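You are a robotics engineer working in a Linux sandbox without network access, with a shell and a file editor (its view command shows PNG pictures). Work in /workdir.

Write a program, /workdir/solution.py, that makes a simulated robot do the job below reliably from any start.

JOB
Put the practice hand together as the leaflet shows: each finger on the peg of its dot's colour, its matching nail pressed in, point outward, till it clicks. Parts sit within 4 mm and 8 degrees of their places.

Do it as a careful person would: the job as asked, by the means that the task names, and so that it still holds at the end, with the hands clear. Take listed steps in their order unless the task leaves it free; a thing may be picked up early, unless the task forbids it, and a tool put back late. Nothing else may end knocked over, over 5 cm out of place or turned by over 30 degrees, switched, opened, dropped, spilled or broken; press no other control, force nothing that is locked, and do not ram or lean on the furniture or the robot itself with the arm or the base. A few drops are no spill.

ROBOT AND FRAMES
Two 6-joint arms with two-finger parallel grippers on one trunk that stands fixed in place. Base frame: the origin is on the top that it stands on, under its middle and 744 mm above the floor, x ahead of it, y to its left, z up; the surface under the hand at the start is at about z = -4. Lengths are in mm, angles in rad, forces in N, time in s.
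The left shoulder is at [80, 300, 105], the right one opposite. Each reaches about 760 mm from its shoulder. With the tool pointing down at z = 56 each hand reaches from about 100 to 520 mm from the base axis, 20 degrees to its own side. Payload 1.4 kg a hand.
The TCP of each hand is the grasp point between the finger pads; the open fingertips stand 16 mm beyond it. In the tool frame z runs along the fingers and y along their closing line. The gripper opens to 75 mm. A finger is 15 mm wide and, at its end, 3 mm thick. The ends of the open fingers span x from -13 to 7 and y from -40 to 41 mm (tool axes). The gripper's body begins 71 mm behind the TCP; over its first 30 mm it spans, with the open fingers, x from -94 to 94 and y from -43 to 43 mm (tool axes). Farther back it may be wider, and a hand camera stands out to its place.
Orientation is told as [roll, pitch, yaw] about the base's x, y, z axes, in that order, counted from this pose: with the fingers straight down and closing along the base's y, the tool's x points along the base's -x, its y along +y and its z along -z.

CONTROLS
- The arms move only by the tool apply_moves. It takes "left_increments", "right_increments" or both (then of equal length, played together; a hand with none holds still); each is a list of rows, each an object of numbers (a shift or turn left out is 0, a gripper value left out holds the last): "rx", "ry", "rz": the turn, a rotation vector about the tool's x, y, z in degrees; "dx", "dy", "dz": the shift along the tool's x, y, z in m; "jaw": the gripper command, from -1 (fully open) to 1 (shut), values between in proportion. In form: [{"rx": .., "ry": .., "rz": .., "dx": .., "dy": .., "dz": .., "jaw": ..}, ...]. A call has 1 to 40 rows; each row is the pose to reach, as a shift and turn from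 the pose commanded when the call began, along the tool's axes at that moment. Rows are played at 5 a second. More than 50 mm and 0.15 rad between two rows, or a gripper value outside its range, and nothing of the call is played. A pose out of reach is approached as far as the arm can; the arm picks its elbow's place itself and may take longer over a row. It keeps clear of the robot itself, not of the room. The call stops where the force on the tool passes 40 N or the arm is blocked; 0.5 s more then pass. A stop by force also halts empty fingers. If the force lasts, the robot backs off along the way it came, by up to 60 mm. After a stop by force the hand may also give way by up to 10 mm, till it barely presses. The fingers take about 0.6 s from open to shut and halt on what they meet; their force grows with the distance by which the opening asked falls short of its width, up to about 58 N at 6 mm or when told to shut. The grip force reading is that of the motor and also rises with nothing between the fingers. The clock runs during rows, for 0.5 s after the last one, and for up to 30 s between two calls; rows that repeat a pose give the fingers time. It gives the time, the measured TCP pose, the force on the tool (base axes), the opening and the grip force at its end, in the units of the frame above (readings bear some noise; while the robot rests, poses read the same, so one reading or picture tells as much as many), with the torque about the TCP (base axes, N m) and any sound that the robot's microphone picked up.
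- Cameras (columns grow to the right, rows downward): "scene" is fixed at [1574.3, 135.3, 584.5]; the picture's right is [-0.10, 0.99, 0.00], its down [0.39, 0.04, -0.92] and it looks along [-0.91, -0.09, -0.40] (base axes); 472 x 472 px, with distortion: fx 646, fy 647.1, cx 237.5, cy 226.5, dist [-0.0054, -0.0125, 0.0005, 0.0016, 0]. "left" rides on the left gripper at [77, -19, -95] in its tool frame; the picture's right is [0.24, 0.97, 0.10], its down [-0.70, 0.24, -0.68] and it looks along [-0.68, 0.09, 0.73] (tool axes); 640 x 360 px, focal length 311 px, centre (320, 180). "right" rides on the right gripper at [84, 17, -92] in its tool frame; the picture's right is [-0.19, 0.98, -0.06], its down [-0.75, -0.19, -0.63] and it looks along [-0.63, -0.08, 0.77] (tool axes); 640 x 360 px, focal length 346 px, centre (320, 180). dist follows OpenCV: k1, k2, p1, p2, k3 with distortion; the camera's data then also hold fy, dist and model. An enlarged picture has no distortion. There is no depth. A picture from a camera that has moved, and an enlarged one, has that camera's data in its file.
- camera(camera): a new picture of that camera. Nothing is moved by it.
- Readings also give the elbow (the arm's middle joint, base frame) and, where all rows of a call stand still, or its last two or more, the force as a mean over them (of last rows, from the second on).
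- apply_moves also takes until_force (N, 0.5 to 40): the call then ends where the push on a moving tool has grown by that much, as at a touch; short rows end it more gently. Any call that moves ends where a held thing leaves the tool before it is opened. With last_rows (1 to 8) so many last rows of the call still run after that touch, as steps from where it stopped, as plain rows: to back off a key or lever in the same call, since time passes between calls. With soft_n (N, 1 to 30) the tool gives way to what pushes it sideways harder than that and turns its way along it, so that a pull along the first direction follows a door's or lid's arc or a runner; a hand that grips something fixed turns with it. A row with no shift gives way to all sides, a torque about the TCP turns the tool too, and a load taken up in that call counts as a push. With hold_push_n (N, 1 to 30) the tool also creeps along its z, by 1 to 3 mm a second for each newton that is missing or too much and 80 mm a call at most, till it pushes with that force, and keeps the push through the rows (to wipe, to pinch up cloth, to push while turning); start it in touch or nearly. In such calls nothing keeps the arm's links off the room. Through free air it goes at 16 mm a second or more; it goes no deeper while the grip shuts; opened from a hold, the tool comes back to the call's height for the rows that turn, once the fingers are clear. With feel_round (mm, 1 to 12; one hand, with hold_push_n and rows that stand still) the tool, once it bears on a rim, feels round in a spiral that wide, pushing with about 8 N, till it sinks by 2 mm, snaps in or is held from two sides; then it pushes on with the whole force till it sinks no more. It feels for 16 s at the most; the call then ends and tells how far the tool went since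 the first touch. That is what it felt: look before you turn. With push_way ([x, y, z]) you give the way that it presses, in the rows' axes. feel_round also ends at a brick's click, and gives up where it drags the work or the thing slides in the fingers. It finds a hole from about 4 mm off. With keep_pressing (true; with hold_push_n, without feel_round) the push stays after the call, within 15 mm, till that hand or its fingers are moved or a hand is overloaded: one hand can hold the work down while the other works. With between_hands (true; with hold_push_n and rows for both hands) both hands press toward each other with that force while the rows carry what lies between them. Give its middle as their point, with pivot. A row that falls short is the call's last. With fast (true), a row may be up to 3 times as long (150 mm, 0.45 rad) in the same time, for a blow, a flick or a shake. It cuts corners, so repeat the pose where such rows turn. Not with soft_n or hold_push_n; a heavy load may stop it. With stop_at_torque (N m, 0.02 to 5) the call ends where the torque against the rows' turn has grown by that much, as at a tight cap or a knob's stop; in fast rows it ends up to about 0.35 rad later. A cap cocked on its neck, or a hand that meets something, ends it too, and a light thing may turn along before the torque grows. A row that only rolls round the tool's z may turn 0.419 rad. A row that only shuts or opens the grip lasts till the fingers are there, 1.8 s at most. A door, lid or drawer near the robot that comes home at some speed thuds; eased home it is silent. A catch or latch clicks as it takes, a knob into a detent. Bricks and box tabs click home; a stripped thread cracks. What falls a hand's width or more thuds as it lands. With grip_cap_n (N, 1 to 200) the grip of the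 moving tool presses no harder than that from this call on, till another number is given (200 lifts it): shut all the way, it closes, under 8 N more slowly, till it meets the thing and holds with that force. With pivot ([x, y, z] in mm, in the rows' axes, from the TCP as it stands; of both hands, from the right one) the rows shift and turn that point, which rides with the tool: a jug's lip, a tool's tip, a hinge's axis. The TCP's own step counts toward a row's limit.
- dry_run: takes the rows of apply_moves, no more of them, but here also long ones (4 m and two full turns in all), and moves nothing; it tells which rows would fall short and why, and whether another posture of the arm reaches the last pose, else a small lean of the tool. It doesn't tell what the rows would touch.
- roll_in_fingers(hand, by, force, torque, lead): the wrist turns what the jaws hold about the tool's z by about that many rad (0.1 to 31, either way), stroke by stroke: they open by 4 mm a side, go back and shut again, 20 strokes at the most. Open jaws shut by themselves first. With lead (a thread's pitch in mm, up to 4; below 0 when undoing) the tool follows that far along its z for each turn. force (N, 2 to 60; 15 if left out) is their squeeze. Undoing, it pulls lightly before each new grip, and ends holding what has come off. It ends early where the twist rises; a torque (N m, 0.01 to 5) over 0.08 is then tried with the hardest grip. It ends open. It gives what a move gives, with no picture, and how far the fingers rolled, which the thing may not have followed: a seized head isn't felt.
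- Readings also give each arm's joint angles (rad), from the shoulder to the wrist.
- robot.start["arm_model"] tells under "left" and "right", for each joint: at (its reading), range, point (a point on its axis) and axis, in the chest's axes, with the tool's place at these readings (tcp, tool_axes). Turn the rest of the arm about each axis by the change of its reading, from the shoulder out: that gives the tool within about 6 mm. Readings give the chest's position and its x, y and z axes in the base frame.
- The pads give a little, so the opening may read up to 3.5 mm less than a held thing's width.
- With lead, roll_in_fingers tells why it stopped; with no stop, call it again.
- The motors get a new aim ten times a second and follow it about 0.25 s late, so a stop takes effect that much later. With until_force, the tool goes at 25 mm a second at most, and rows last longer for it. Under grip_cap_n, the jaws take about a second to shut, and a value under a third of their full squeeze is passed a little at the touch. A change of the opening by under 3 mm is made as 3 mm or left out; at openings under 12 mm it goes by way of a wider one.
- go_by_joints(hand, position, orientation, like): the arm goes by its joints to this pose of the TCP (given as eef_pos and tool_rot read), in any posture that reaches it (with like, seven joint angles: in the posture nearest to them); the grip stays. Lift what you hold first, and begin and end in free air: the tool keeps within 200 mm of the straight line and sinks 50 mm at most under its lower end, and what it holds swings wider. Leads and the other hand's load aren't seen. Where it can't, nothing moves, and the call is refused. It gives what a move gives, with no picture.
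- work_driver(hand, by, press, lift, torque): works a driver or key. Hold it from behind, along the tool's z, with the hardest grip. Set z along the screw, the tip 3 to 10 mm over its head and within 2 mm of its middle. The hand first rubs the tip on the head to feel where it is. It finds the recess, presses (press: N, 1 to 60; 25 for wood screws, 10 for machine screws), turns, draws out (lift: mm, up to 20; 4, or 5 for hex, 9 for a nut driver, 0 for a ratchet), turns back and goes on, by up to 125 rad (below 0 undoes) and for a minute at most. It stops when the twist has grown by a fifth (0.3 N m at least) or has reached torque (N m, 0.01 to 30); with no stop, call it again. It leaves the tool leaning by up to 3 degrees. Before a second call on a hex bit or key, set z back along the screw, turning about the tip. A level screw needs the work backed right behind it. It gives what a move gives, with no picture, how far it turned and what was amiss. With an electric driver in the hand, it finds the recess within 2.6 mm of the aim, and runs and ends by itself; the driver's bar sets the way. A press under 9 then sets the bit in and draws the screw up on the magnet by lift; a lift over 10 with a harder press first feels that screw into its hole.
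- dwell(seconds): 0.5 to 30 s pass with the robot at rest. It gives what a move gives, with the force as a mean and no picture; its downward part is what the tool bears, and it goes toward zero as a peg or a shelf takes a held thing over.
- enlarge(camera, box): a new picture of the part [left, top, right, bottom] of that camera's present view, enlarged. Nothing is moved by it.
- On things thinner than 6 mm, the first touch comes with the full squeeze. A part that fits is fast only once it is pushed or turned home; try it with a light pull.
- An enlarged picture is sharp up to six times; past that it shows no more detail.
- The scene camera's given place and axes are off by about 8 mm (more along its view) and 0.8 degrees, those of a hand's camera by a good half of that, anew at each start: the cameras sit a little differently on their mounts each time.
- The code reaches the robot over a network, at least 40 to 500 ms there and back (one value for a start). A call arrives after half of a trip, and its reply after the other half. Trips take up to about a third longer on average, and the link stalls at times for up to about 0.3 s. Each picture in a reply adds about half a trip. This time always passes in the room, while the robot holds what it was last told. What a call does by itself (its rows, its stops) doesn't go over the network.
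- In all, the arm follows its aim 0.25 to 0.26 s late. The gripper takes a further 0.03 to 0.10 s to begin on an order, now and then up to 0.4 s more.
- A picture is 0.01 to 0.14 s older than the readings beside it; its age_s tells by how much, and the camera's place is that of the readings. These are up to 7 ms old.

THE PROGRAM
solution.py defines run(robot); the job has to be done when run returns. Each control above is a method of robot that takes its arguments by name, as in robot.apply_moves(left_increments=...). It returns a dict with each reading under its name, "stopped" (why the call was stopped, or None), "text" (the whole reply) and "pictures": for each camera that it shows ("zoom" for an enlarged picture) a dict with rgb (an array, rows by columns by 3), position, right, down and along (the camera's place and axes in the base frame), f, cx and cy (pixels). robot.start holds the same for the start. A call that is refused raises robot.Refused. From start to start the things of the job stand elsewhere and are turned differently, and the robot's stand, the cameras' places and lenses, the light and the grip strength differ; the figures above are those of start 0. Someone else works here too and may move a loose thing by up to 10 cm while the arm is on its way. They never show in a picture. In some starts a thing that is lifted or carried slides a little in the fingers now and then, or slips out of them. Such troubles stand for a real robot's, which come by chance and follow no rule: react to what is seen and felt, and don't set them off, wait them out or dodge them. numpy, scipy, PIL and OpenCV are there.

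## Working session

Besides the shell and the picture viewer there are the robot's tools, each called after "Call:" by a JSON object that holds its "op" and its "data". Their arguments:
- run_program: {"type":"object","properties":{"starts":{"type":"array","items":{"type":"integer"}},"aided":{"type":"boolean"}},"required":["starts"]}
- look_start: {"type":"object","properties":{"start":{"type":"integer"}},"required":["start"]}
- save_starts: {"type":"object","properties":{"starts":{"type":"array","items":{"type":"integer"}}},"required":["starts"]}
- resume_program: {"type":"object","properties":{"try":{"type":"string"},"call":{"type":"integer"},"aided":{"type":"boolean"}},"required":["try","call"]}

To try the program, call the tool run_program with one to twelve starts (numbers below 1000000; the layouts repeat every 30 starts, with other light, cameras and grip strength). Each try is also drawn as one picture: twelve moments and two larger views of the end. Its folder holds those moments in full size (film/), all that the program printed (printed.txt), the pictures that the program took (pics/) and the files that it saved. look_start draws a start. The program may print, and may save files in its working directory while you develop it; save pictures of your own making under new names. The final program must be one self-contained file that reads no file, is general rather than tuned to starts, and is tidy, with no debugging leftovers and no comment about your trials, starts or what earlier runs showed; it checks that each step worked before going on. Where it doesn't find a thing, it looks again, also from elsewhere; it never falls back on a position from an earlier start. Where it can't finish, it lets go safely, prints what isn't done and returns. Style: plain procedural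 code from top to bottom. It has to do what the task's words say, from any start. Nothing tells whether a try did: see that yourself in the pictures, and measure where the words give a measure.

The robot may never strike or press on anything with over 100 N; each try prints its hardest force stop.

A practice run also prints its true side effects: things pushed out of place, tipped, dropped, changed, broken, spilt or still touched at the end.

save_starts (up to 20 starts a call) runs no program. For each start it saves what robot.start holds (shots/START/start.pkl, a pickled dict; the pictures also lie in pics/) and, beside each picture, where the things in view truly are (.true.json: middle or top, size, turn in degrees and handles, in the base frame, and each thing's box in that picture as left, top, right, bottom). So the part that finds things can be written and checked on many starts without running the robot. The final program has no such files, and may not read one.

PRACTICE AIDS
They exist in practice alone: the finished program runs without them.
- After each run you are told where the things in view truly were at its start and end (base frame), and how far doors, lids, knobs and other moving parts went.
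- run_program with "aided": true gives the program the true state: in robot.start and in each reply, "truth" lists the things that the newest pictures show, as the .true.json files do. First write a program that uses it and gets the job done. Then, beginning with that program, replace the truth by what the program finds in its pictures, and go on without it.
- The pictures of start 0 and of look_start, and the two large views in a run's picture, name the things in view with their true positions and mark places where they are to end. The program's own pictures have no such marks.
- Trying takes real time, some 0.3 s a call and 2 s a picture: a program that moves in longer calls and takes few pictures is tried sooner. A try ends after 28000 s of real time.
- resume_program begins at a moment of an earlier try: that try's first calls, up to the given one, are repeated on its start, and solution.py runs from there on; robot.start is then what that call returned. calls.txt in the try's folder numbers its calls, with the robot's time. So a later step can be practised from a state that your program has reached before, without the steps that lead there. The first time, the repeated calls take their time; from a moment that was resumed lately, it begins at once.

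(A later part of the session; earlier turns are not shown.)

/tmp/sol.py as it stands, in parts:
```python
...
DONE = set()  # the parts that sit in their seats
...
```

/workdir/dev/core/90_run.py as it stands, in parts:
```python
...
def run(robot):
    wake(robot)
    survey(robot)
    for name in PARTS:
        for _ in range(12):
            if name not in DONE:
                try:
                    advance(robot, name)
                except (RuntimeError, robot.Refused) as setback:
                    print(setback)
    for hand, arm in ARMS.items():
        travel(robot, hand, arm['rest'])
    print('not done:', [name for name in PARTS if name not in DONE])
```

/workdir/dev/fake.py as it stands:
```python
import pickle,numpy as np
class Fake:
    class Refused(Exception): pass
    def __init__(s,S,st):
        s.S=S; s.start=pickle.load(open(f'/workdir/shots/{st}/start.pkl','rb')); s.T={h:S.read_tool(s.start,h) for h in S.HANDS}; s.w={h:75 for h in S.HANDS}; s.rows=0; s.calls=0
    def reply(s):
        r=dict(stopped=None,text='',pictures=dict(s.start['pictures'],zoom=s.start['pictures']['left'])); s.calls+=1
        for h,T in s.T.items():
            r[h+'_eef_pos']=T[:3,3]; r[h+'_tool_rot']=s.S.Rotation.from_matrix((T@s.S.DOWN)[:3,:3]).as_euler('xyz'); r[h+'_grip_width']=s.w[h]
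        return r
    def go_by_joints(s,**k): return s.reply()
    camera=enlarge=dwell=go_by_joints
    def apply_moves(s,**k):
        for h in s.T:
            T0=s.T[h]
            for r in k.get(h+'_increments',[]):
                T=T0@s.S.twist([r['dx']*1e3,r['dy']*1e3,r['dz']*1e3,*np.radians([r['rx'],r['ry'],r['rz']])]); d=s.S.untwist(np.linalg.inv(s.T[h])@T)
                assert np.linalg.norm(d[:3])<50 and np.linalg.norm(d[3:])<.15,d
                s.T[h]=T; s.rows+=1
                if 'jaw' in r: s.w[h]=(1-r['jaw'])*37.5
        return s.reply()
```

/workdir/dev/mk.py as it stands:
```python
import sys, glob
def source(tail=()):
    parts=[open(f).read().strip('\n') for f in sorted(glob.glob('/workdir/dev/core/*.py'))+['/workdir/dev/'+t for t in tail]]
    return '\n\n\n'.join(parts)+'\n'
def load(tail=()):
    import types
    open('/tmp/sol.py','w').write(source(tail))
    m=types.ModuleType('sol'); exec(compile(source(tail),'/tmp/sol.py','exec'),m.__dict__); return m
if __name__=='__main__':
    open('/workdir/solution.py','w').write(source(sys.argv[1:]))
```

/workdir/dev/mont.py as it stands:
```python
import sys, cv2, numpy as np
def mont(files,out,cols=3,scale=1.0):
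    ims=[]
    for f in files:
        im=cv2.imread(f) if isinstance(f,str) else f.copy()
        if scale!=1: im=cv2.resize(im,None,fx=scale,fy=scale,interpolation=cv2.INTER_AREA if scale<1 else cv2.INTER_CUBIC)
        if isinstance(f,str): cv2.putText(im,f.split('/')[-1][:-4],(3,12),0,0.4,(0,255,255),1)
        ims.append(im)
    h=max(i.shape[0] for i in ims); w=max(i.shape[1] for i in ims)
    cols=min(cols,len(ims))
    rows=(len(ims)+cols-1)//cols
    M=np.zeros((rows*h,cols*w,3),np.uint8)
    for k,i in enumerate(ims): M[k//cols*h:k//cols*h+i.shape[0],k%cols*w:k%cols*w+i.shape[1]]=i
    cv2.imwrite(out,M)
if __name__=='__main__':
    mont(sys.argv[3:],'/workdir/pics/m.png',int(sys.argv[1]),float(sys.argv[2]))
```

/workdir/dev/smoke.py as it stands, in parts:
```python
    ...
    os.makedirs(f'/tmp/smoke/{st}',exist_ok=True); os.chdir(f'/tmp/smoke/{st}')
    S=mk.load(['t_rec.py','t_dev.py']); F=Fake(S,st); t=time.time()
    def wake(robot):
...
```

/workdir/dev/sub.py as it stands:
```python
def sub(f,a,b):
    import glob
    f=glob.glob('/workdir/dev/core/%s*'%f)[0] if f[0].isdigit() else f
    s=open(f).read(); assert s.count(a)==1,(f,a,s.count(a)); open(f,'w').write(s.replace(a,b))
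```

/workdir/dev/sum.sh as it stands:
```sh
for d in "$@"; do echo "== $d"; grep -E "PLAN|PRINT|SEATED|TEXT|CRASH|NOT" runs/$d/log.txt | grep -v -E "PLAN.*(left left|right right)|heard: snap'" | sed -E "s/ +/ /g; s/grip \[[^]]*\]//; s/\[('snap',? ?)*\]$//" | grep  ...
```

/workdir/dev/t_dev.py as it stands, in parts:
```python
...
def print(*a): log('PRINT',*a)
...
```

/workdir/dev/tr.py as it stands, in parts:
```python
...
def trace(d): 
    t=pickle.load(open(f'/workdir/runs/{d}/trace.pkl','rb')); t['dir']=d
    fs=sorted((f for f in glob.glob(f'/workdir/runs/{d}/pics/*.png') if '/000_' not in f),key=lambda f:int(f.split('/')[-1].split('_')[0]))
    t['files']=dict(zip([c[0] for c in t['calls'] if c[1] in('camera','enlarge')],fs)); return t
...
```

View /workdir/pics/m.png

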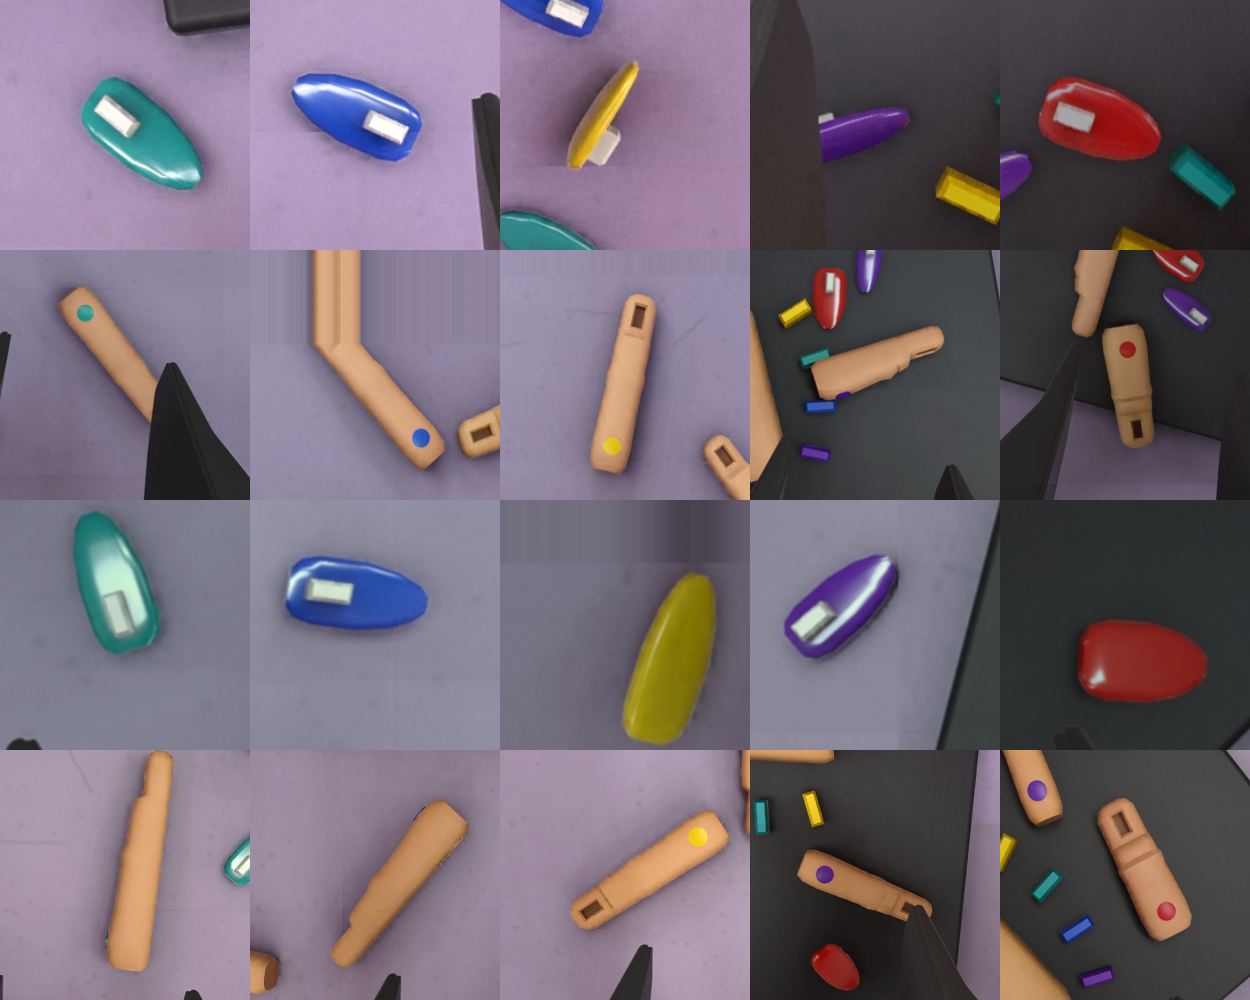

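```bash
cd /workdir/dev
python3 - <<'EOF'
from sub import sub
sub('90',"""                    print(setback)
""","""                    print(setback)
                    if 'nowhere' in str(setback): break
        if name not in DONE: break
""")
sub('t_rec.py',"1200","1000")
EOF
cd ..; python3 dev/smoke.py 13;  python3 dev/mk.py t_rec.py t_dev.py
```

```text
13 R   L   L   R   LR  R   R   R   R   R   422 1053 22s []
```

Call:
{"op": "run_program", "data": {"starts": [13,2,4,7,8,9,10,11,12,14], "aided": true}}

```text
start 13: the program ran to its end; ended at 722 s after 583 calls; force stops 0; side effects: none; picture: runs/019_start13/film.png
truly, at the start (base frame, mm): practice hand board middle [397.0, -102.0, 20.0], turned -97.0 degrees; practice thumb middle [420.0, 98.0, 4.0], turned -105.0 degrees; practice index finger middle [424.0, 221.0, 4.0], turned 94.0 degrees; practice middle finger middle [140.0, 12.0, 4.0], turned 39.0 degrees; practice ring finger middle [330.0, 131.0, 4.0], turned -118.0 degrees; practice little finger middle [206.0, -59.0, 4.0], turned 83.0 degrees; red false nail middle [391.0, -292.0, 12.0], turned -77.0 degrees; yellow false nail middle [463.0, -275.0, 12.0], turned -77.0 degrees; teal false nail middle [319.0, -309.0, 12.0], turned -77.0 degrees; blue false nail middle [438.0, -331.0, 12.0], turned -77.0 degrees; purple false nail middle [366.0, -348.0, 12.0], turned -77.0 degrees; nail holder middle [401.0, -315.0, 3.0], turned -77.0 degrees; leaflet middle [636.0, -52.0, 118.0], turned -89.0 degrees
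truly, at the end (base frame, mm): practice hand board middle [397.0, -102.0, 20.0], turned -97.0 degrees; practice thumb middle [415.0, -167.0, 16.0], turned -44.0 degrees; practice index finger middle [358.0, -131.0, 16.0], turned -77.0 degrees; practice middle finger middle [349.0, -97.0, 16.0], turned -92.0 degrees; practice ring finger middle [360.0, -64.0, 16.0], turned -107.0 degrees; practice little finger middle [383.0, -39.0, 16.0], turned -121.0 degrees; red false nail middle [394.0, -188.0, 18.0], turned -45.0 degrees; yellow false nail middle [320.0, -139.0, 18.0], turned -78.0 degrees; teal false nail middle [303.0, -95.0, 18.0], turned -93.0 degrees; blue false nail middle [319.0, -52.0, 18.0], turned -106.0 degrees; purple false nail middle [355.0, -22.0, 18.0], turned -122.0 degrees; nail holder middle [400.0, -316.0, 3.0], turned -77.0 degrees
[] 583 calls 832 s

start 2: the program ran to its end; ended at 959 s after 732 calls; force stops 0; side effects: none; picture: runs/019_start2/film.png
truly, at the start (base frame, mm): practice hand board middle [376.0, 13.0, 17.0], turned -94.0 degrees; practice thumb middle [443.0, 220.0, 1.0], turned -177.0 degrees; practice index finger middle [136.0, 211.0, 1.0], turned -87.0 degrees; practice middle finger middle [293.0, 371.0, 1.0], turned -59.0 degrees; practice ring finger middle [303.0, 215.0, 1.0], turned 166.0 degrees; practice little finger middle [468.0, 412.0, 1.0], turned 157.0 degrees; red false nail middle [405.0, -166.0, 9.0], turned -103.0 degrees; yellow false nail middle [475.0, -183.0, 9.0], turned -103.0 degrees; teal false nail middle [335.0, -150.0, 9.0], turned -103.0 degrees; blue false nail middle [430.0, -220.0, 9.0], turned -103.0 degrees; purple false nail middle [360.0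, -203.0, 9.0], turned -103.0 degrees; nail holder middle [404.0, -190.0, 0.0], turned -103.0 degrees; leaflet middle [648.0, 17.0, 123.0], turned -91.0 degrees
truly, at the end (base frame, mm): practice hand board middle [376.0, 12.0, 17.0], turned -94.0 degrees; practice thumb middle [396.0, -49.0, 13.0], turned -42.0 degrees; practice index finger middle [340.0, -17.0, 13.0], turned -75.0 degrees; practice middle finger middle [329.0, 14.0, 13.0], turned -89.0 degrees; practice ring finger middle [338.0, 46.0, 13.0], turned -102.0 degrees; practice little finger middle [360.0, 73.0, 13.0], turned -119.0 degrees; red false nail middle [377.0, -70.0, 15.0], turned -45.0 degrees; yellow false nail middle [304.0, -27.0, 15.0], turned -75.0 degrees; teal false nail middle [285.0, 13.0, 15.0], turned -89.0 degrees; blue false nail middle [299.0, 54.0, 15.0], turned -102.0 degrees; purple false nail middle [332.0, 88.0, 15.0], turned -118.0 degrees; nail holder middle [404.0, -189.0, 0.0], turned -103.0 degrees
[] 732 calls 1124 s

start 4: the program ran to its end; ended at 595 s after 574 calls; force stops 0; side effects: none; picture: runs/019_start4/film.png
truly, at the start (base frame, mm): practice hand board middle [311.0, -25.0, 18.0], turned -88.0 degrees; practice thumb middle [120.0, 206.0, 1.0], turned 124.0 degrees; practice index finger middle [452.0, 256.0, 1.0], turned 160.0 degrees; practice middle finger middle [202.0, 315.0, 1.0], turned -95.0 degrees; practice ring finger middle [344.0, 143.0, 1.0], turned 37.0 degrees; practice little finger middle [479.0, 166.0, 1.0], turned 30.0 degrees; red false nail middle [341.0, -229.0, 9.0], turned -92.0 degrees; yellow false nail middle [413.0, -231.0, 9.0], turned -92.0 degrees; teal false nail middle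 [268.0, -226.0, 9.0], turned -92.0 degrees; blue false nail middle [375.0, -277.0, 9.0], turned -92.0 degrees; purple false nail middle [303.0, -275.0, 9.0], turned -92.0 degrees; nail holder middle [344.0, -252.0, 0.0], turned -92.0 degrees; leaflet middle [639.0, 7.0, 127.0], turned -90.0 degrees
truly, at the end (base frame, mm): practice hand board middle [311.0, -25.0, 18.0], turned -88.0 degrees; practice thumb middle [338.0, -84.0, 14.0], turned -35.0 degrees; practice index finger middle [277.0, -57.0, 14.0], turned -70.0 degrees; practice middle finger middle [264.0, -27.0, 13.0], turned -84.0 degrees; practice ring finger middle [270.0, 6.0, 14.0], turned -97.0 degrees; practice little finger middle [288.0, 33.0, 14.0], turned -111.0 degrees; red false nail middle [321.0, -108.0, 15.0], turned -36.0 degrees; yellow false nail middle [241.0, -70.0, 15.0], turned -70.0 degrees; teal false nail middle [220.0, -32.0, 15.0], turned -84.0 degrees; blue false nail middle [229.0, 10.0, 15.0], turned -97.0 degrees; purple false nail middle [259.0, 45.0, 15.0], turned -110.0 degrees; nail holder middle [343.0, -252.0, 0.0], turned -92.0 degrees
[] 574 calls 709 s

start 7: the program ran to its end; ended at 752 s after 664 calls; force stops 0; side effects: none; picture: runs/019_start7/film.png
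truly, at the start (base frame, mm): practice hand board middle [311.0, 23.0, 19.0], turned 85.0 degrees; practice thumb middle [255.0, 230.0, 2.0], turned -135.0 degrees; practice index finger middle [476.0, 243.0, 2.0], turned 61.0 degrees; practice middle finger middle [316.0, 364.0, 2.0], turned 128.0 degrees; practice ring finger middle [357.0, 240.0, 2.0], turned 19.0 degrees; practice little finger middle [455.0, 154.0, 2.0], turned 65.0 degrees; red false nail middle [356.0, -184.0, 10.0], turned -117.0 degrees; yellow false nail middle [424.0, -219.0, 10.0], turned -117.0 degrees; teal false nail middle [289.0, -150.0, 10.0], turned -117.0 degrees; blue false nail middle [368.0, -245.0, 10.0], turned -117.0 degrees; purple false nail middle [300.0, -211.0, 10.0], turned -117.0 degrees; nail holder middle [350.0, -209.0, 1.0], turned -117.0 degrees; leaflet middle [619.0, 14.0, 123.0], turned -97.0 degrees
truly, at the end (base frame, mm): practice hand board middle [312.0, 23.0, 19.0], turned 85.0 degrees; practice thumb middle [292.0, 88.0, 15.0], turned 136.0 degrees; practice index finger middle [351.0, 52.0, 15.0], turned 103.0 degrees; practice middle finger middle [361.0, 20.0, 15.0], turned 90.0 degrees; practice ring finger middle [349.0, -15.0, 15.0], turned 73.0 degrees; practice little finger middle [327.0, -41.0, 15.0], turned 59.0 degrees; red false nail middle [356.0, -183.0, 10.0], turned -116.0 degrees; yellow false nail middle [128.0, 84.0, -4.0], turned 23.0 degrees; teal false nail middle [407.0, 20.0, 17.0], turned 90.0 degrees; blue false nail middle [390.0, -28.0, 16.0], turned 72.0 degrees; purple false nail middle [300.0, -210.0, 10.0], turned -116.0 degrees; nail holder middle [350.0, -207.0, 1.0], turned -116.0 degrees
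['yellow nail', 'purple nail', 'red nail'] 664 calls 814 s

start 8: the program ran to its end; ended at 786 s after 761 calls; force stops 0; side effects: none; picture: runs/019_start8/film.png
truly, at the start (base frame, mm): practice hand board middle [382.0, -48.0, 23.0], turned -86.0 degrees; practice thumb middle [217.0, -213.0, 6.0], turned -16.0 degrees; practice index finger middle [255.0, 186.0, 6.0], turned -94.0 degrees; practice middle finger middle [530.0, -32.0, 6.0], turned 10.0 degrees; practice ring finger middle [382.0, 313.0, 6.0], turned -149.0 degrees; practice little finger middle [350.0, 181.0, 6.0], turned 2.0 degrees; red false nail middle [436.0, -277.0, 14.0], turned -101.0 degrees; yellow false nail middle [512.0, -291.0, 14.0], turned -101.0 degrees; teal false nail middle [361.0, -262.0, 14.0], turned -101.0 degrees; blue false nail middle [465.0, -333.0, 14.0], turned -101.0 degrees; purple false nail middle [389.0, -319.0, 14.0], turned -101.0 degrees; nail holder middle [436.0, -302.0, 5.0], turned -101.0 degrees; leaflet middle [654.0, -74.0, 121.0], turned -86.0 degrees
truly, at the end (base frame, mm): practice hand board middle [382.0, -48.0, 23.0], turned -86.0 degrees; practice thumb middle [412.0, -110.0, 19.0], turned -34.0 degrees; practice index finger middle [348.0, -84.0, 19.0], turned -67.0 degrees; practice middle finger middle [332.0, -52.0, 19.0], turned -81.0 degrees; practice ring finger middle [337.0, -19.0, 19.0], turned -92.0 degrees; practice little finger middle [356.0, 14.0, 19.0], turned -110.0 degrees; red false nail middle [395.0, -135.0, 21.0], turned -35.0 degrees; yellow false nail middle [311.0, -100.0, 21.0], turned -68.0 degrees; teal false nail middle [286.0, -58.0, 21.0], turned -82.0 degrees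; blue false nail middle [294.0, -17.0, 21.0], turned -92.0 degrees; purple false nail middle [325.0, 26.0, 21.0], turned -110.0 degrees; nail holder middle [436.0, -301.0, 5.0], turned -101.0 degrees
[] 761 calls 997 s

start 9: the program ran to its end; ended at 942 s after 640 calls; force stops 0; side effects: none; picture: runs/019_start9/film.png
truly, at the start (base frame, mm): practice hand board middle [315.0, -22.0, 24.0], turned -5.0 degrees; practice thumb middle [68.0, 86.0, 7.0], turned 168.0 degrees; practice index finger middle [344.0, 202.0, 7.0], turned 157.0 degrees; practice middle finger middle [97.0, -10.0, 7.0], turned -27.0 degrees; practice ring finger middle [247.0, 265.0, 7.0], turned -150.0 degrees; practice little finger middle [427.0, 303.0, 7.0], turned -43.0 degrees; red false nail middle [310.0, -235.0, 16.0], turned -71.0 degrees; yellow false nail middle [382.0, -211.0, 16.0], turned -71.0 degrees; teal false nail middle [238.0, -260.0, 16.0], turned -71.0 degrees; blue false nail middle [362.0, -270.0, 16.0], turned -71.0 degrees; purple false nail middle [290.0, -294.0, 16.0], turned -71.0 degrees; nail holder middle [323.0, -257.0, 7.0], turned -71.0 degrees; leaflet middle [584.0, -56.0, 140.0], turned -92.0 degrees
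truly, at the end (base frame, mm): practice hand board middle [315.0, -22.0, 24.0], turned -5.0 degrees; practice thumb middle [380.0, -1.0, 20.0], turned 47.0 degrees; practice index finger middle [346.0, -60.0, 20.0], turned 14.0 degrees; practice middle finger middle [310.0, -71.0, 20.0], turned -3.0 degrees; practice ring finger middle [279.0, -61.0, 20.0], turned -13.0 degrees; practice little finger middle [251.0, -38.0, 20.0], turned -30.0 degrees; red false nail middle [402.0, -22.0, 22.0], turned 47.0 degrees; yellow false nail middle [356.0, -99.0, 22.0], turned 14.0 degrees; teal false nail middle [308.0, -117.0, 22.0], turned -4.0 degrees; blue false nail middle [270.0, -102.0, 22.0], turned -14.0 degrees; purple false nail middle [235.0, -66.0, 22.0], turned -30.0 degrees; nail holder middle [320.0, -257.0, 7.0], turned -71.0 degrees
[] 640 calls 1094 s

start 10: the program ran to its end; ended at 826 s after 581 calls; force stops 0; side effects: none; picture: runs/019_start10/film.png
truly, at the start (base frame, mm): practice hand board middle [409.0, -70.0, 22.0], turned 138.0 degrees; practice thumb middle [117.0, 38.0, 6.0], turned 17.0 degrees; practice index finger middle [251.0, -229.0, 6.0], turned -106.0 degrees; practice middle finger middle [290.0, 78.0, 6.0], turned 171.0 degrees; practice ring finger middle [230.0, 179.0, 6.0], turned -176.0 degrees; practice little finger middle [352.0, 122.0, 6.0], turned 43.0 degrees; red false nail middle [560.0, -232.0, 14.0], turned -71.0 degrees; yellow false nail middle [630.0, -209.0, 14.0], turned -71.0 degrees; teal false nail middle [490.0, -256.0, 14.0], turned -71.0 degrees; blue false nail middle [610.0, -266.0, 14.0], turned -71.0 degrees; purple false nail middle [540.0, -290.0, 14.0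], turned -71.0 degrees; nail holder middle [572.0, -254.0, 5.0], turned -71.0 degrees; leaflet middle [587.0, 97.0, 120.0], turned -44.0 degrees
truly, at the end (base frame, mm): practice hand board middle [409.0, -70.0, 22.0], turned 138.0 degrees; practice thumb middle [347.0, -47.0, 18.0], turned -170.0 degrees; practice index finger middle [409.0, -22.0, 18.0], turned 157.0 degrees; practice middle finger middle [440.0, -34.0, 18.0], turned 144.0 degrees; practice ring finger middle [461.0, -62.0, 18.0], turned 127.0 degrees; practice little finger middle [469.0, -95.0, 18.0], turned 113.0 degrees; red false nail middle [608.0, -210.0, 14.0], turned -75.0 degrees; yellow false nail middle [678.0, -192.0, 13.0], turned -75.0 degrees; teal false nail middle [467.0, 2.0, 20.0], turned 143.0 degrees; blue false nail middle [494.0, -36.0, 21.0], turned 128.0 degrees; purple false nail middle [584.0, -267.0, 14.0], turned -75.0 degrees
['yellow nail', 'purple nail', 'red nail'] 581 calls 830 s

start 11: the program ran to its end; ended at 796 s after 666 calls; force stops 0; side effects: none; picture: runs/019_start11/film.png
truly, at the start (base frame, mm): practice hand board middle [418.0, 28.0, 20.0], turned -96.0 degrees; practice thumb middle [176.0, 0.0, 4.0], turned -81.0 degrees; practice index finger middle [316.0, 212.0, 4.0], turned 79.0 degrees; practice middle finger middle [502.0, 229.0, 4.0], turned 79.0 degrees; practice ring finger middle [282.0, 328.0, 4.0], turned 56.0 degrees; practice little finger middle [562.0, 397.0, 4.0], turned 130.0 degrees; red false nail middle [375.0, -192.0, 12.0], turned -66.0 degrees; yellow false nail middle [440.0, -162.0, 12.0], turned -66.0 degrees; teal false nail middle [310.0, -221.0, 12.0], turned -66.0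 degrees; blue false nail middle [427.0, -219.0, 12.0], turned -66.0 degrees; purple false nail middle [362.0, -248.0, 12.0], turned -66.0 degrees; nail holder middle [389.0, -211.0, 3.0], turned -66.0 degrees; leaflet middle [661.0, -27.0, 128.0], turned -95.0 degrees
truly, at the end (base frame, mm): practice hand board middle [418.0, 28.0, 20.0], turned -96.0 degrees; practice thumb middle [436.0, -33.0, 16.0], turned -45.0 degrees; practice index finger middle [382.0, 0.0, 16.0], turned -78.0 degrees; practice middle finger middle [372.0, 32.0, 16.0], turned -92.0 degrees; practice ring finger middle [382.0, 62.0, 16.0], turned -104.0 degrees; practice little finger middle [405.0, 88.0, 16.0], turned -121.0 degrees; red false nail middle [415.0, -54.0, 18.0], turned -45.0 degrees; yellow false nail middle [345.0, -8.0, 18.0], turned -78.0 degrees; teal false nail middle [328.0, 33.0, 18.0], turned -92.0 degrees; blue false nail middle [343.0, 72.0, 18.0], turned -105.0 degrees; purple false nail middle [378.0, 104.0, 18.0], turned -121.0 degrees; nail holder middle [388.0, -212.0, 3.0], turned -65.0 degrees
[] 666 calls 875 s

start 12: the program ran to its end; ended at 625 s after 546 calls; force stops 0; side effects: none; picture: runs/019_start12/film.png
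truly, at the start (base frame, mm): practice hand board middle [254.0, -229.0, 25.0], turned -176.0 degrees; practice thumb middle [293.0, -66.0, 9.0], turned 92.0 degrees; practice index finger middle [237.0, 105.0, 9.0], turned 52.0 degrees; practice middle finger middle [459.0, 43.0, 9.0], turned 80.0 degrees; practice ring finger middle [413.0, -149.0, 9.0], turned -179.0 degrees; practice little finger middle [308.0, 4.0, 9.0], turned -113.0 degrees; red false nail middle [241.0, -453.0, 17.0], turned -94.0 degrees; yellow false nail middle [313.0, -458.0, 17.0], turned -94.0 degrees; teal false nail middle [169.0, -448.0, 17.0], turned -94.0 degrees; blue false nail middle [274.0, -502.0, 17.0], turned -94.0 degrees; purple false nail middle [202.0, -497.0, 17.0], turned -94.0 degrees; nail holder middle [244.0, -477.0, 8.0], turned -94.0 degrees
truly, at the end (base frame, mm): practice hand board middle [254.0, -229.0, 25.0], turned -176.0 degrees; practice thumb middle [196.0, -257.0, 21.0], turned -124.0 degrees; practice index finger middle [220.0, -197.0, 21.0], turned -157.0 degrees; practice middle finger middle [249.0, -183.0, 21.0], turned -170.0 degrees; practice ring finger middle [283.0, -187.0, 21.0], turned 174.0 degrees; practice little finger middle [312.0, -204.0, 21.0], turned 159.0 degrees; red false nail middle [171.0, -241.0, 23.0], turned -125.0 degrees; yellow false nail middle [206.0, -162.0, 23.0], turned -157.0 degrees; teal false nail middle [242.0, -140.0, 23.0], turned -170.0 degrees; blue false nail middle [287.0, -146.0, 23.0], turned 174.0 degrees; purple false nail middle [323.0, -176.0, 23.0], turned 158.0 degrees; leaflet middle [578.0, -234.0, 139.0], turned -91.0 degrees; nail holder middle [243.0, -476.0, 8.0], turned -94.0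 degrees
[] 546 calls 717 s

start 14: the program ran to its end; ended at 689 s after 624 calls; force stops 0; side effects: none; picture: runs/019_start14/film.png
truly, at the start (base frame, mm): practice hand board middle [317.0, 25.0, 22.0], turned -92.0 degrees; practice thumb middle [378.0, 174.0, 5.0], turned 102.0 degrees; practice index finger middle [287.0, 287.0, 5.0], turned -38.0 degrees; practice middle finger middle [273.0, 179.0, 5.0], turned 79.0 degrees; practice ring finger middle [85.0, 53.0, 5.0], turned 28.0 degrees; practice little finger middle [376.0, 340.0, 5.0], turned -140.0 degrees; red false nail middle [311.0, -195.0, 13.0], turned -82.0 degrees; yellow false nail middle [387.0, -184.0, 13.0], turned -82.0 degrees; teal false nail middle [236.0, -205.0, 13.0], turned -82.0 degrees; blue false nail middle [356.0, -239.0, 13.0], turned -82.0 degrees; purple false nail middle [281.0, -249.0, 13.0], turned -82.0 degrees; nail holder middle [320.0, -219.0, 4.0], turned -82.0 degrees; leaflet middle [576.0, 64.0, 131.0], turned -79.0 degrees
truly, at the end (base frame, mm): practice hand board middle [256.0, 39.0, 22.0], turned -92.0 degrees; practice thumb middle [279.0, -26.0, 17.0], turned -40.0 degrees; practice index finger middle [218.0, 6.0, 17.0], turned -73.0 degrees; practice middle finger middle [206.0, 41.0, 17.0], turned -89.0 degrees; practice ring finger middle [214.0, 73.0, 17.0], turned -100.0 degrees; practice little finger middle [236.0, 101.0, 17.0], turned -114.0 degrees; red false nail middle [260.0, -49.0, 20.0], turned -41.0 degrees; yellow false nail middle [180.0, -6.0, 19.0], turned -73.0 degrees; teal false nail middle [159.0, 40.0, 19.0], turned -89.0 degrees; blue false nail middle [172.0, 81.0, 20.0], turned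 -101.0 degrees; purple false nail middle [206.0, 115.0, 19.0], turned -115.0 degrees; nail holder middle [318.0, -219.0, 4.0], turned -81.0 degrees
[] 624 calls 826 s
```

```bash
cd /workdir; sed -i 's/"PLAN.\*direct|SEATED.\*finger"/"PLAN|SEATED"/' dev/sum.sh; N=12 bash dev/sum.sh $(cd runs; ls -d 019_*)
```

```text
== 019_start10
 85 97.8 measure r tef:29 NOT teal finger
 110 133.4 measure l hoh:32 NOT holder
 557 784.7 PRINT the yellow nail is not where it was
 568 790.2 measure r hoh:0 NOT holder
 568 790.2 measure r yen:29 NOT yellow nail
 579 799.6 PRINT there is no room to set the yellow nail down
 579 799.6 PRINT there is no room to set the yellow nail down
 579 799.6 PRINT there is no room to set the yellow nail down
 579 799.6 PRINT there is no room to set the yellow nail down
 579 799.6 PRINT there is no room to set the yellow nail down
 579 799.6 PRINT there is no room to set the yellow nail down
 579 799.6 PRINT there is no room to set the yellow nail down
== 019_start11
 366 440.0 measure r ref:0 NOT red finger
 366 440.0 PRINT the red finger is not where it was
 378 449.7 measure l ref:0 NOT red finger
 666 795.9 PRINT not done: 
== 019_start12
 62 52.2 measure r hoh:23 NOT holder
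 265 295.5 measure l ref:0 NOT red finger
 265 295.5 PRINT the red finger is not where it was
 278 308.1 measure r ref:0 NOT red finger
 546 624.6 PRINT not done: 
== 019_start13
 63 65.6 measure r tef:0 NOT teal finger
 195 243.2 TEXT ['stopped in row 5 (left hand): the held thing left the tool; the commanded pose is now the measured one'] stopped
 195 243.2 PRINT the left arm stopped: stopped in row 5 (left hand): the held thing left the tool; the commanded pose is now the m
 583 722.0 PRINT not done: 
== 019_start14
 211 221.1 PRINT the board is not where it was
 223 231.2 measure l bob:0 NOT board
 264 291.5 measure r blf:20 NOT blue finger
 624 689.3 PRINT not done: 
== 019_start2
 131 142.8 measure r hoh:42 NOT holder
 732 958.9 PRINT not done: 
== 019_start4
 64 59.1 measure r blf:46 NOT blue finger
 76 70.9 measure r hoh:30 NOT holder
 374 402.5 measure r bob:9 NOT board
 574 594.8 PRINT not done: 
== 019_start7
 124 131.2 measure r hoh:44 NOT holder
 149 161.4 measure l yef:0 NOT yellow finger
 514 615.0 PRINT the yellow nail is not where it was
 525 618.7 measure l yen:15 NOT yellow nail
 536 625.8 measure l yen:9 NOT yellow nail
 548 639.0 measure r yen:27 NOT yellow nail
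 560 652.5 measure l yen:3 NOT yellow nail
 571 660.2 measure l yen:2 NOT yellow nail
 595 685.2 measure l yen:32 NOT yellow nail
 618 708.4 measure r yen:3 NOT yellow nail
 629 716.5 measure r hoh:30 NOT holder
 629 716.5 measure r yen:22 NOT yellow nail
== 019_start8
 761 785.5 PRINT not done: 
== 019_start9
 128 183.1 measure r tef:0 NOT teal finger
 128 183.1 PRINT the teal finger is not where it was
 140 194.7 measure l tef:6 NOT teal finger
 640 941.6 PRINT not done: 
```

```bash
cd /workdir; awk '$1>=478 && $1<=515' runs/019_start7/log.txt | sed -E "s/ +/ /g" | cut -c1-170; grep -E "PLAN \w+ nail (left|right)" runs/019*/log.txt | grep -v direct | sed -E "s/ +/ /g" | cut -c10-150; python3 dev/tr.py 019_start7 1 514; tail -30 runs/019_start10/log.txt | grep -v PRINT | sed -E "s/ +/ /g" | cut -c1-150
```

```text
 480 571.4 lower 0.0 +0 [-0.5 -0.3 0.5] [0. 0. 0.3] lag [-2. 5. 5. -6. 3. 1.]
 484 574.4 measure r yen:98 cam [-0. -0. -0.] [-0.1 -0.6 -0.4 0. 0.1 0.3]
 484 574.4 PLAN yellow nail right right grip [ 0.1 -2.5 6.9] [ 0. -0. -1.] t [120. 87. 1. 15. 2. 16.] 0s
 487 580.9 measure r yen:93 cam [-0. -0. -0.] [ 0. 0.1 -0.1 -0. 0.2 -0. ]
 490 584.9 lower 2.0 +0 [ 0.3 -0.6 0.9] [ 0.1 -0.1 0.2] lag [ 2. 11. 1. -4. 3. 5.]
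 491 586.2 press 1 -0.1 [-0.3 -0.7 -0.2] [-0.2 0.1 0. ] F [0.4, 1.1, 3.7] 14.2 rel [ 83.8 246.3 -18.3 12.4 -11.1 -86.2]
 495 589.3 measure r yen:92 cam [0.1 0. 0.5] [-0.1 0.3 0.1 0.5 -0.1 -0.4]
 495 589.3 PLAN yellow nail None left grip [ 0. -2.6 6.4] [ 0. 0. -1.] r direct 0s
 501 602.7 measure l yen:100 cam [-0.1 -0.1 0. ] [ 0.1 0.9 0. -0.4 -0.1 -0.1]
 503 605.5 lower 18.0 +0 [0.9 0.1 0.7] [ 0. -0.5 -0.2] lag [-4. 7. 3. -6. -3. -0.]
 505 605.5 measure l yen:99 cam [-0.1 -0.2 -0. ] [ 0.3 0.4 0. -0.1 -0.1 -0.1]
 513 613.7 lower 0.0 +5 [ 0.4 -0.6 3.9] [-0.4 -0.4 0. ] lag [ 2. 42. 32. -39. -15. -11.]
 514 615.0 PRINT the yellow nail is not where it was
start10/log.txt: 407 564.9 PLAN teal nail right right grip [ 0.1 -2.1 6.7] [ 0.01 0.14 -0.99] t [ 249. 1. 1. 8. -16. -124.] 0s
start10/log.txt: 482 670.9 PLAN blue nail right right grip [-0.1 -3.5 8.5] [-0.01 0.52 -0.86] t [134. 45. 1. 14. 8. 58.] 0s
start11/log.txt: 574 678.6 PLAN purple nail right right grip [ 0. -2.8 4.2] [ 0.02 -0. -1. ] t [236. 12. 1. 11. -13. -99.] 0s
start2/log.txt: 600 772.7 PLAN purple nail right right grip [-0.1 -4.2 3.8] [ 0.01 -0.01 -1. ] t [190. -8. 1. 12. -12. -90.] 0s
start7/log.txt: 374 430.1 PLAN teal nail right right grip [ 0.1 -2.2 6.4] [-0.02 -0.01 -1. ] t [128. 4. 1. 15. -0. -1.] 0s
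start7/log.txt: 484 574.4 PLAN yellow nail right right grip [ 0.1 -2.5 6.9] [ 0. -0. -1.] t [120. 87. 1. 15. 2. 16.] 0s
 535 757.2 press 3 -0.1 [ 1.9 0.7 -0. ] [-0.2 -0.2 0.1] F [1.2, 0.7, 3.6] 13.4 rel [-0.6 -1.9 -0.1 -0.2 -0.3 -0. ]
 540 762.7 measure r bln:97 bob:99 puf:99 tef:100 blf:100 ten:93 cam [ 0.1 -0.2 -0. ] [-0.3 -0.3 1.6 -0.4 0.2 0.4]
 540 762.7 SEATED blue nail [-0.3 -0.3 1.6 -0.4 0.2 0.4] ['snap', 'snap']
 540 762.7 PLAN yellow nail holder right grip [ 0. -3.7 9.3] [ 0. 0.53 -0.85] t [257. 1. 1. 15. -2. -13.] 0s
 544 768.5 measure r yen:99 cam [0. 0.1 0.1] [ 0.2 -0.4 -0. 0. 0. -1.1]
 546 772.5 lower 18.0 +0 [ 1. -0.5 2.2] [-0.2 -0.2 0.2] lag [-1. -1. -6. -1. -1. 1.]
 548 772.5 measure r yen:83 cam [0.1 0.1 0. ] [ 1.1 -0.4 -0. 0. 0. -0.3]
 556 783.2 lower 0.0 +5 [-0.2 -0.9 0.6] [-0. 0.1 0.2] lag [ 1. 3. -12. 5. -4. -2.]
 568 790.2 measure r bob:79 cam [-0.1 -0. -0.1] [-0.2 -0.2 -0. -0. -0. 0.1]
 568 790.2 measure r hoh:0 NOT holder cam [ 0. -0. 0.] [ 0. 0. 0. 0. -0. -0.]
 568 790.2 find r holder True hoh:99 (None, array([ 611., -236., 0., 0., -0., -75.]))
 568 790.2 measure r yen:29 NOT yellow nail cam [ 0. -0. -0.] [ 0. -0. 0. 0. 0. -0.]
 568 790.2 find r yellow nail False yen:34 
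 579 799.6 measure r bob:92 cam [ 0. -0. -0.] [ 0.3 -0.1 -0. 0. 0. -0. ]
 579 799.6 measure r hoh:100 cam [ 0. -0. 0.1] [ 0.3 0. 0. -0. 0. 0. ]
 579 799.6 measure r yen:63 cam [-0. 0.1 -0.1] [-1.4 -0.7 0. -0. 0. 0.2]
 581 825.3 END 830 sTraceback (most recent call last):
  File "/workdir/dev/tr.py", line 18, in <module>
    sn=snap(t,n); v=restore(t,sn)
  File "/workdir/dev/tr.py", line 14, in snap
    def snap(t,n,k=0): return [s for s in t['snaps'] if s['n']==n and s['kind']!='plan'][k]
                              ~~~~~~~~~~~~~~~~~~~~~~~~~~~~~~~~~~~~~~~~~~~~~~~~~~~~~~~~~~^^^
IndexError: list index out of range
```

View /workdir/pics/m.png

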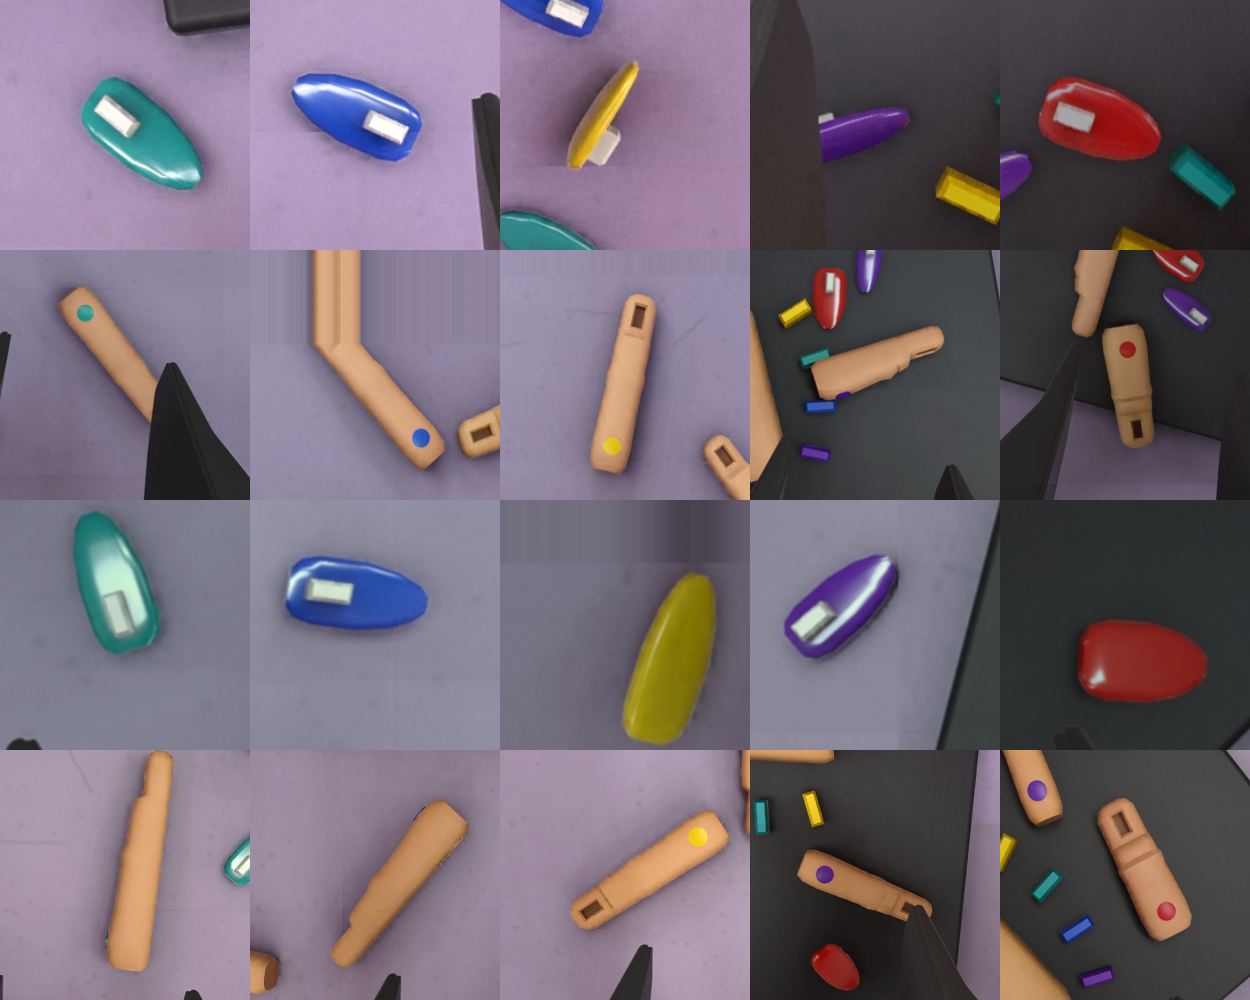

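```bash
cd /workdir; cat > dev/calls.py <<'EOF'
import sys,pickle,numpy as np
np.set_printoptions(precision=1,suppress=True,linewidth=200)
t=pickle.load(open(f'/workdir/runs/{sys.argv[1]}/trace.pkl','rb'))
for n,k,kw,r in t['calls']:
    if int(sys.argv[2])<=n<=int(sys.argv[3]) and k not in('enlarge',):
        h=r.get('hand'); tr=[(x['name'].replace('practice ','').replace('false ',''),[int(v) for v in x['centre']],int(x.get('yaw',0)),x.get('tilt')) for x in r.get('truth') or [] if any(a in x['name'] for a in sys.argv[4:])]
        print(n,k[:3],*([h[0],r['tool'][:3,3],'w',r[h+'_grip_width'],'F',r[h+'_wrist_force']] if h else []),*tr)
EOF
python3 dev/calls.py 019_start7 496 516 "yellow false"; python3 dev/calls.py 019_start10 545 559 "yellow false" holder;  python3 dev/tr.py 019_start7 1 505; cp pics/m.png pics/m1.png; python3 dev/tr.py 019_start10 1 548; python3 -c "
import cv2,numpy as np; cv2.imwrite('pics/m.png',np.vstack([cv2.imread('pics/m1.png'),cv2.imread('pics/m.png')]))"
```

```text
496 app l [326.9 358.1 380.6] w 23.8 F [1.3, -0.1, -1.3] ('yellow nail', [127, 78, -5], 16, 15)
497 app ('yellow nail', [127, 78, -5], 16, 15)
498 app r [ 325.6 -349.1  364.7] w 24.2 F [-0.5, 1.7, 0.4] ('yellow nail', [127, 78, -5], 16, 15)
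499 app l [123.   78.7  65.3] w 23.8 F [0.9, -0.5, 0.3] ('yellow nail', [127, 78, -5], 16, 15)
500 cam ('yellow nail', [127, 78, -5], 16, 15)
502 app l [123.1  80.4  47.5] w 23.8 F [-1.0, 0.4, 0.3] ('yellow nail', [127, 78, -5], 16, 15)
503 app l [123.   79.9  41.4] w 23.8 F [0.6, -0.2, 0.1] ('yellow nail', [127, 78, -5], 16, 15)
504 cam ('yellow nail', [127, 78, -5], 16, 15)
506 app l [121.9  80.5  32. ] w 23.8 F [-0.3, -0.1, 1.0] ('yellow nail', [127, 78, -5], 16, 15)
507 app l [121.8  79.8  28.2] w 23.8 F [-0.8, 1.9, 2.9] ('yellow nail', [127, 78, -5], 16, 15)
508 app l [122.2  79.8  27.9] w 23.8 F [-0.9, 0.3, 4.7] ('yellow nail', [127, 78, -5], 16, 15)
509 app l [122.5  79.6  27.3] w 23.8 F [-0.8, 0.5, 7.3] ('yellow nail', [127, 78, -5], 16, 15)
510 app l [122.6  79.4  27. ] w 23.8 F [-1.2, 1.8, 8.3] ('yellow nail', [127, 78, -5], 16, 15)
511 app l [122.5  79.7  26.9] w 23.6 F [-1.3, -1.6, 9.7] ('yellow nail', [127, 78, -5], 16, 15)
512 app l [122.9  80.   26.9] w 23.8 F [-1.6, 2.8, 10.6] ('yellow nail', [127, 78, -5], 16, 15)
513 app l [122.5  79.7  26.8] w 23.8 F [-0.5, 0.2, 10.7] ('yellow nail', [127, 78, -5], 16, 15)
514 app l [117.2  80.8  23.1] w 0.0 F [-0.4, -1.3, 7.1] ('yellow nail', [127, 81, -4], 16, 37)
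515 app l [118.5  93.6 136.2] w 0.0 F [1.0, -0.9, -0.5] ('yellow nail', [128, 84, -4], 23, 39)
516 cam ('yellow nail', [128, 84, -4], 23, 39)
545 app r [ 616.7 -214.6   56. ] w 23.5 F [-0.1, -0.6, 0.2] ('yellow nail', [631, -210, 14], -73, 0) ('nail holder', [572, -255, 5], -72, 0)
546 app r [ 619.1 -216.8   56.9] w 23.5 F [-6.3, 0.0, -0.8] ('yellow nail', [631, -210, 14], -73, 0) ('nail holder', [572, -255, 5], -72, 0)
547 cam ('yellow nail', [631, -210, 14], -73, 0) ('nail holder', [572, -255, 5], -72, 0)
549 app r [ 619. -217.   47.] w 23.5 F [3.2, 0.5, 0.8] ('yellow nail', [631, -210, 14], -73, 0) ('nail holder', [572, -255, 5], -72, 0)
550 app r [ 618.9 -217.7   41.9] w 23.5 F [9.9, 0.7, 0.8] ('yellow nail', [631, -210, 14], -73, 0) ('nail holder', [572, -255, 5], -72, 0)
551 app r [ 617.6 -217.3   34.8] w 23.5 F [3.3, 0.6, 0.1] ('yellow nail', [631, -210, 14], -73, 0) ('nail holder', [572, -255, 5], -72, 0)
552 app r [ 617.6 -217.9   34.9] w 23.5 F [0.9, 0.2, 0.3] ('yellow nail', [631, -210, 14], -73, 0) ('nail holder', [572, -255, 5], -72, 0)
553 app r [ 618.8 -217.8   37.6] w 23.5 F [7.2, 0.8, 0.3] ('yellow nail', [631, -210, 14], -73, 0) ('nail holder', [572, -255, 5], -72, 0)
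554 app r [ 618.6 -217.1   37.4] w 23.5 F [1.1, 0.3, 0.4] ('yellow nail', [631, -210, 14], -73, 0) ('nail holder', [572, -255, 5], -72, 0)
555 app r [ 617.9 -217.1   37.3] w 23.5 F [1.1, -0.7, 0.0] ('yellow nail', [631, -210, 14], -73, 0) ('nail holder', [572, -255, 5], -72, 0)
556 app r [ 617.9 -218.3   37.2] w 23.5 F [-9.1, -1.5, -2.0] ('yellow nail', [631, -210, 14], -73, 0) ('nail holder', [572, -255, 5], -72, 0)
557 app r [ 618.5 -217.4   39.9] w 0.0 F [-1.4, -0.7, 0.7] ('yellow nail', [678, -192, 13], -75, 53) ('nail holder', [618, -233, 5], -75, 0)
558 app r [ 587.4 -219.3  145.1] w 0.0 F [4.1, 2.0, 1.1] ('yellow nail', [678, -192, 13], -75, 53) ('nail holder', [618, -233, 5], -75, 0)
559 cam ('yellow nail', [678, -192, 13], -75, 53) ('nail holder', [618, -233, 5], -75, 0)
505 ['yellow nail']
548 ['yellow nail']
```

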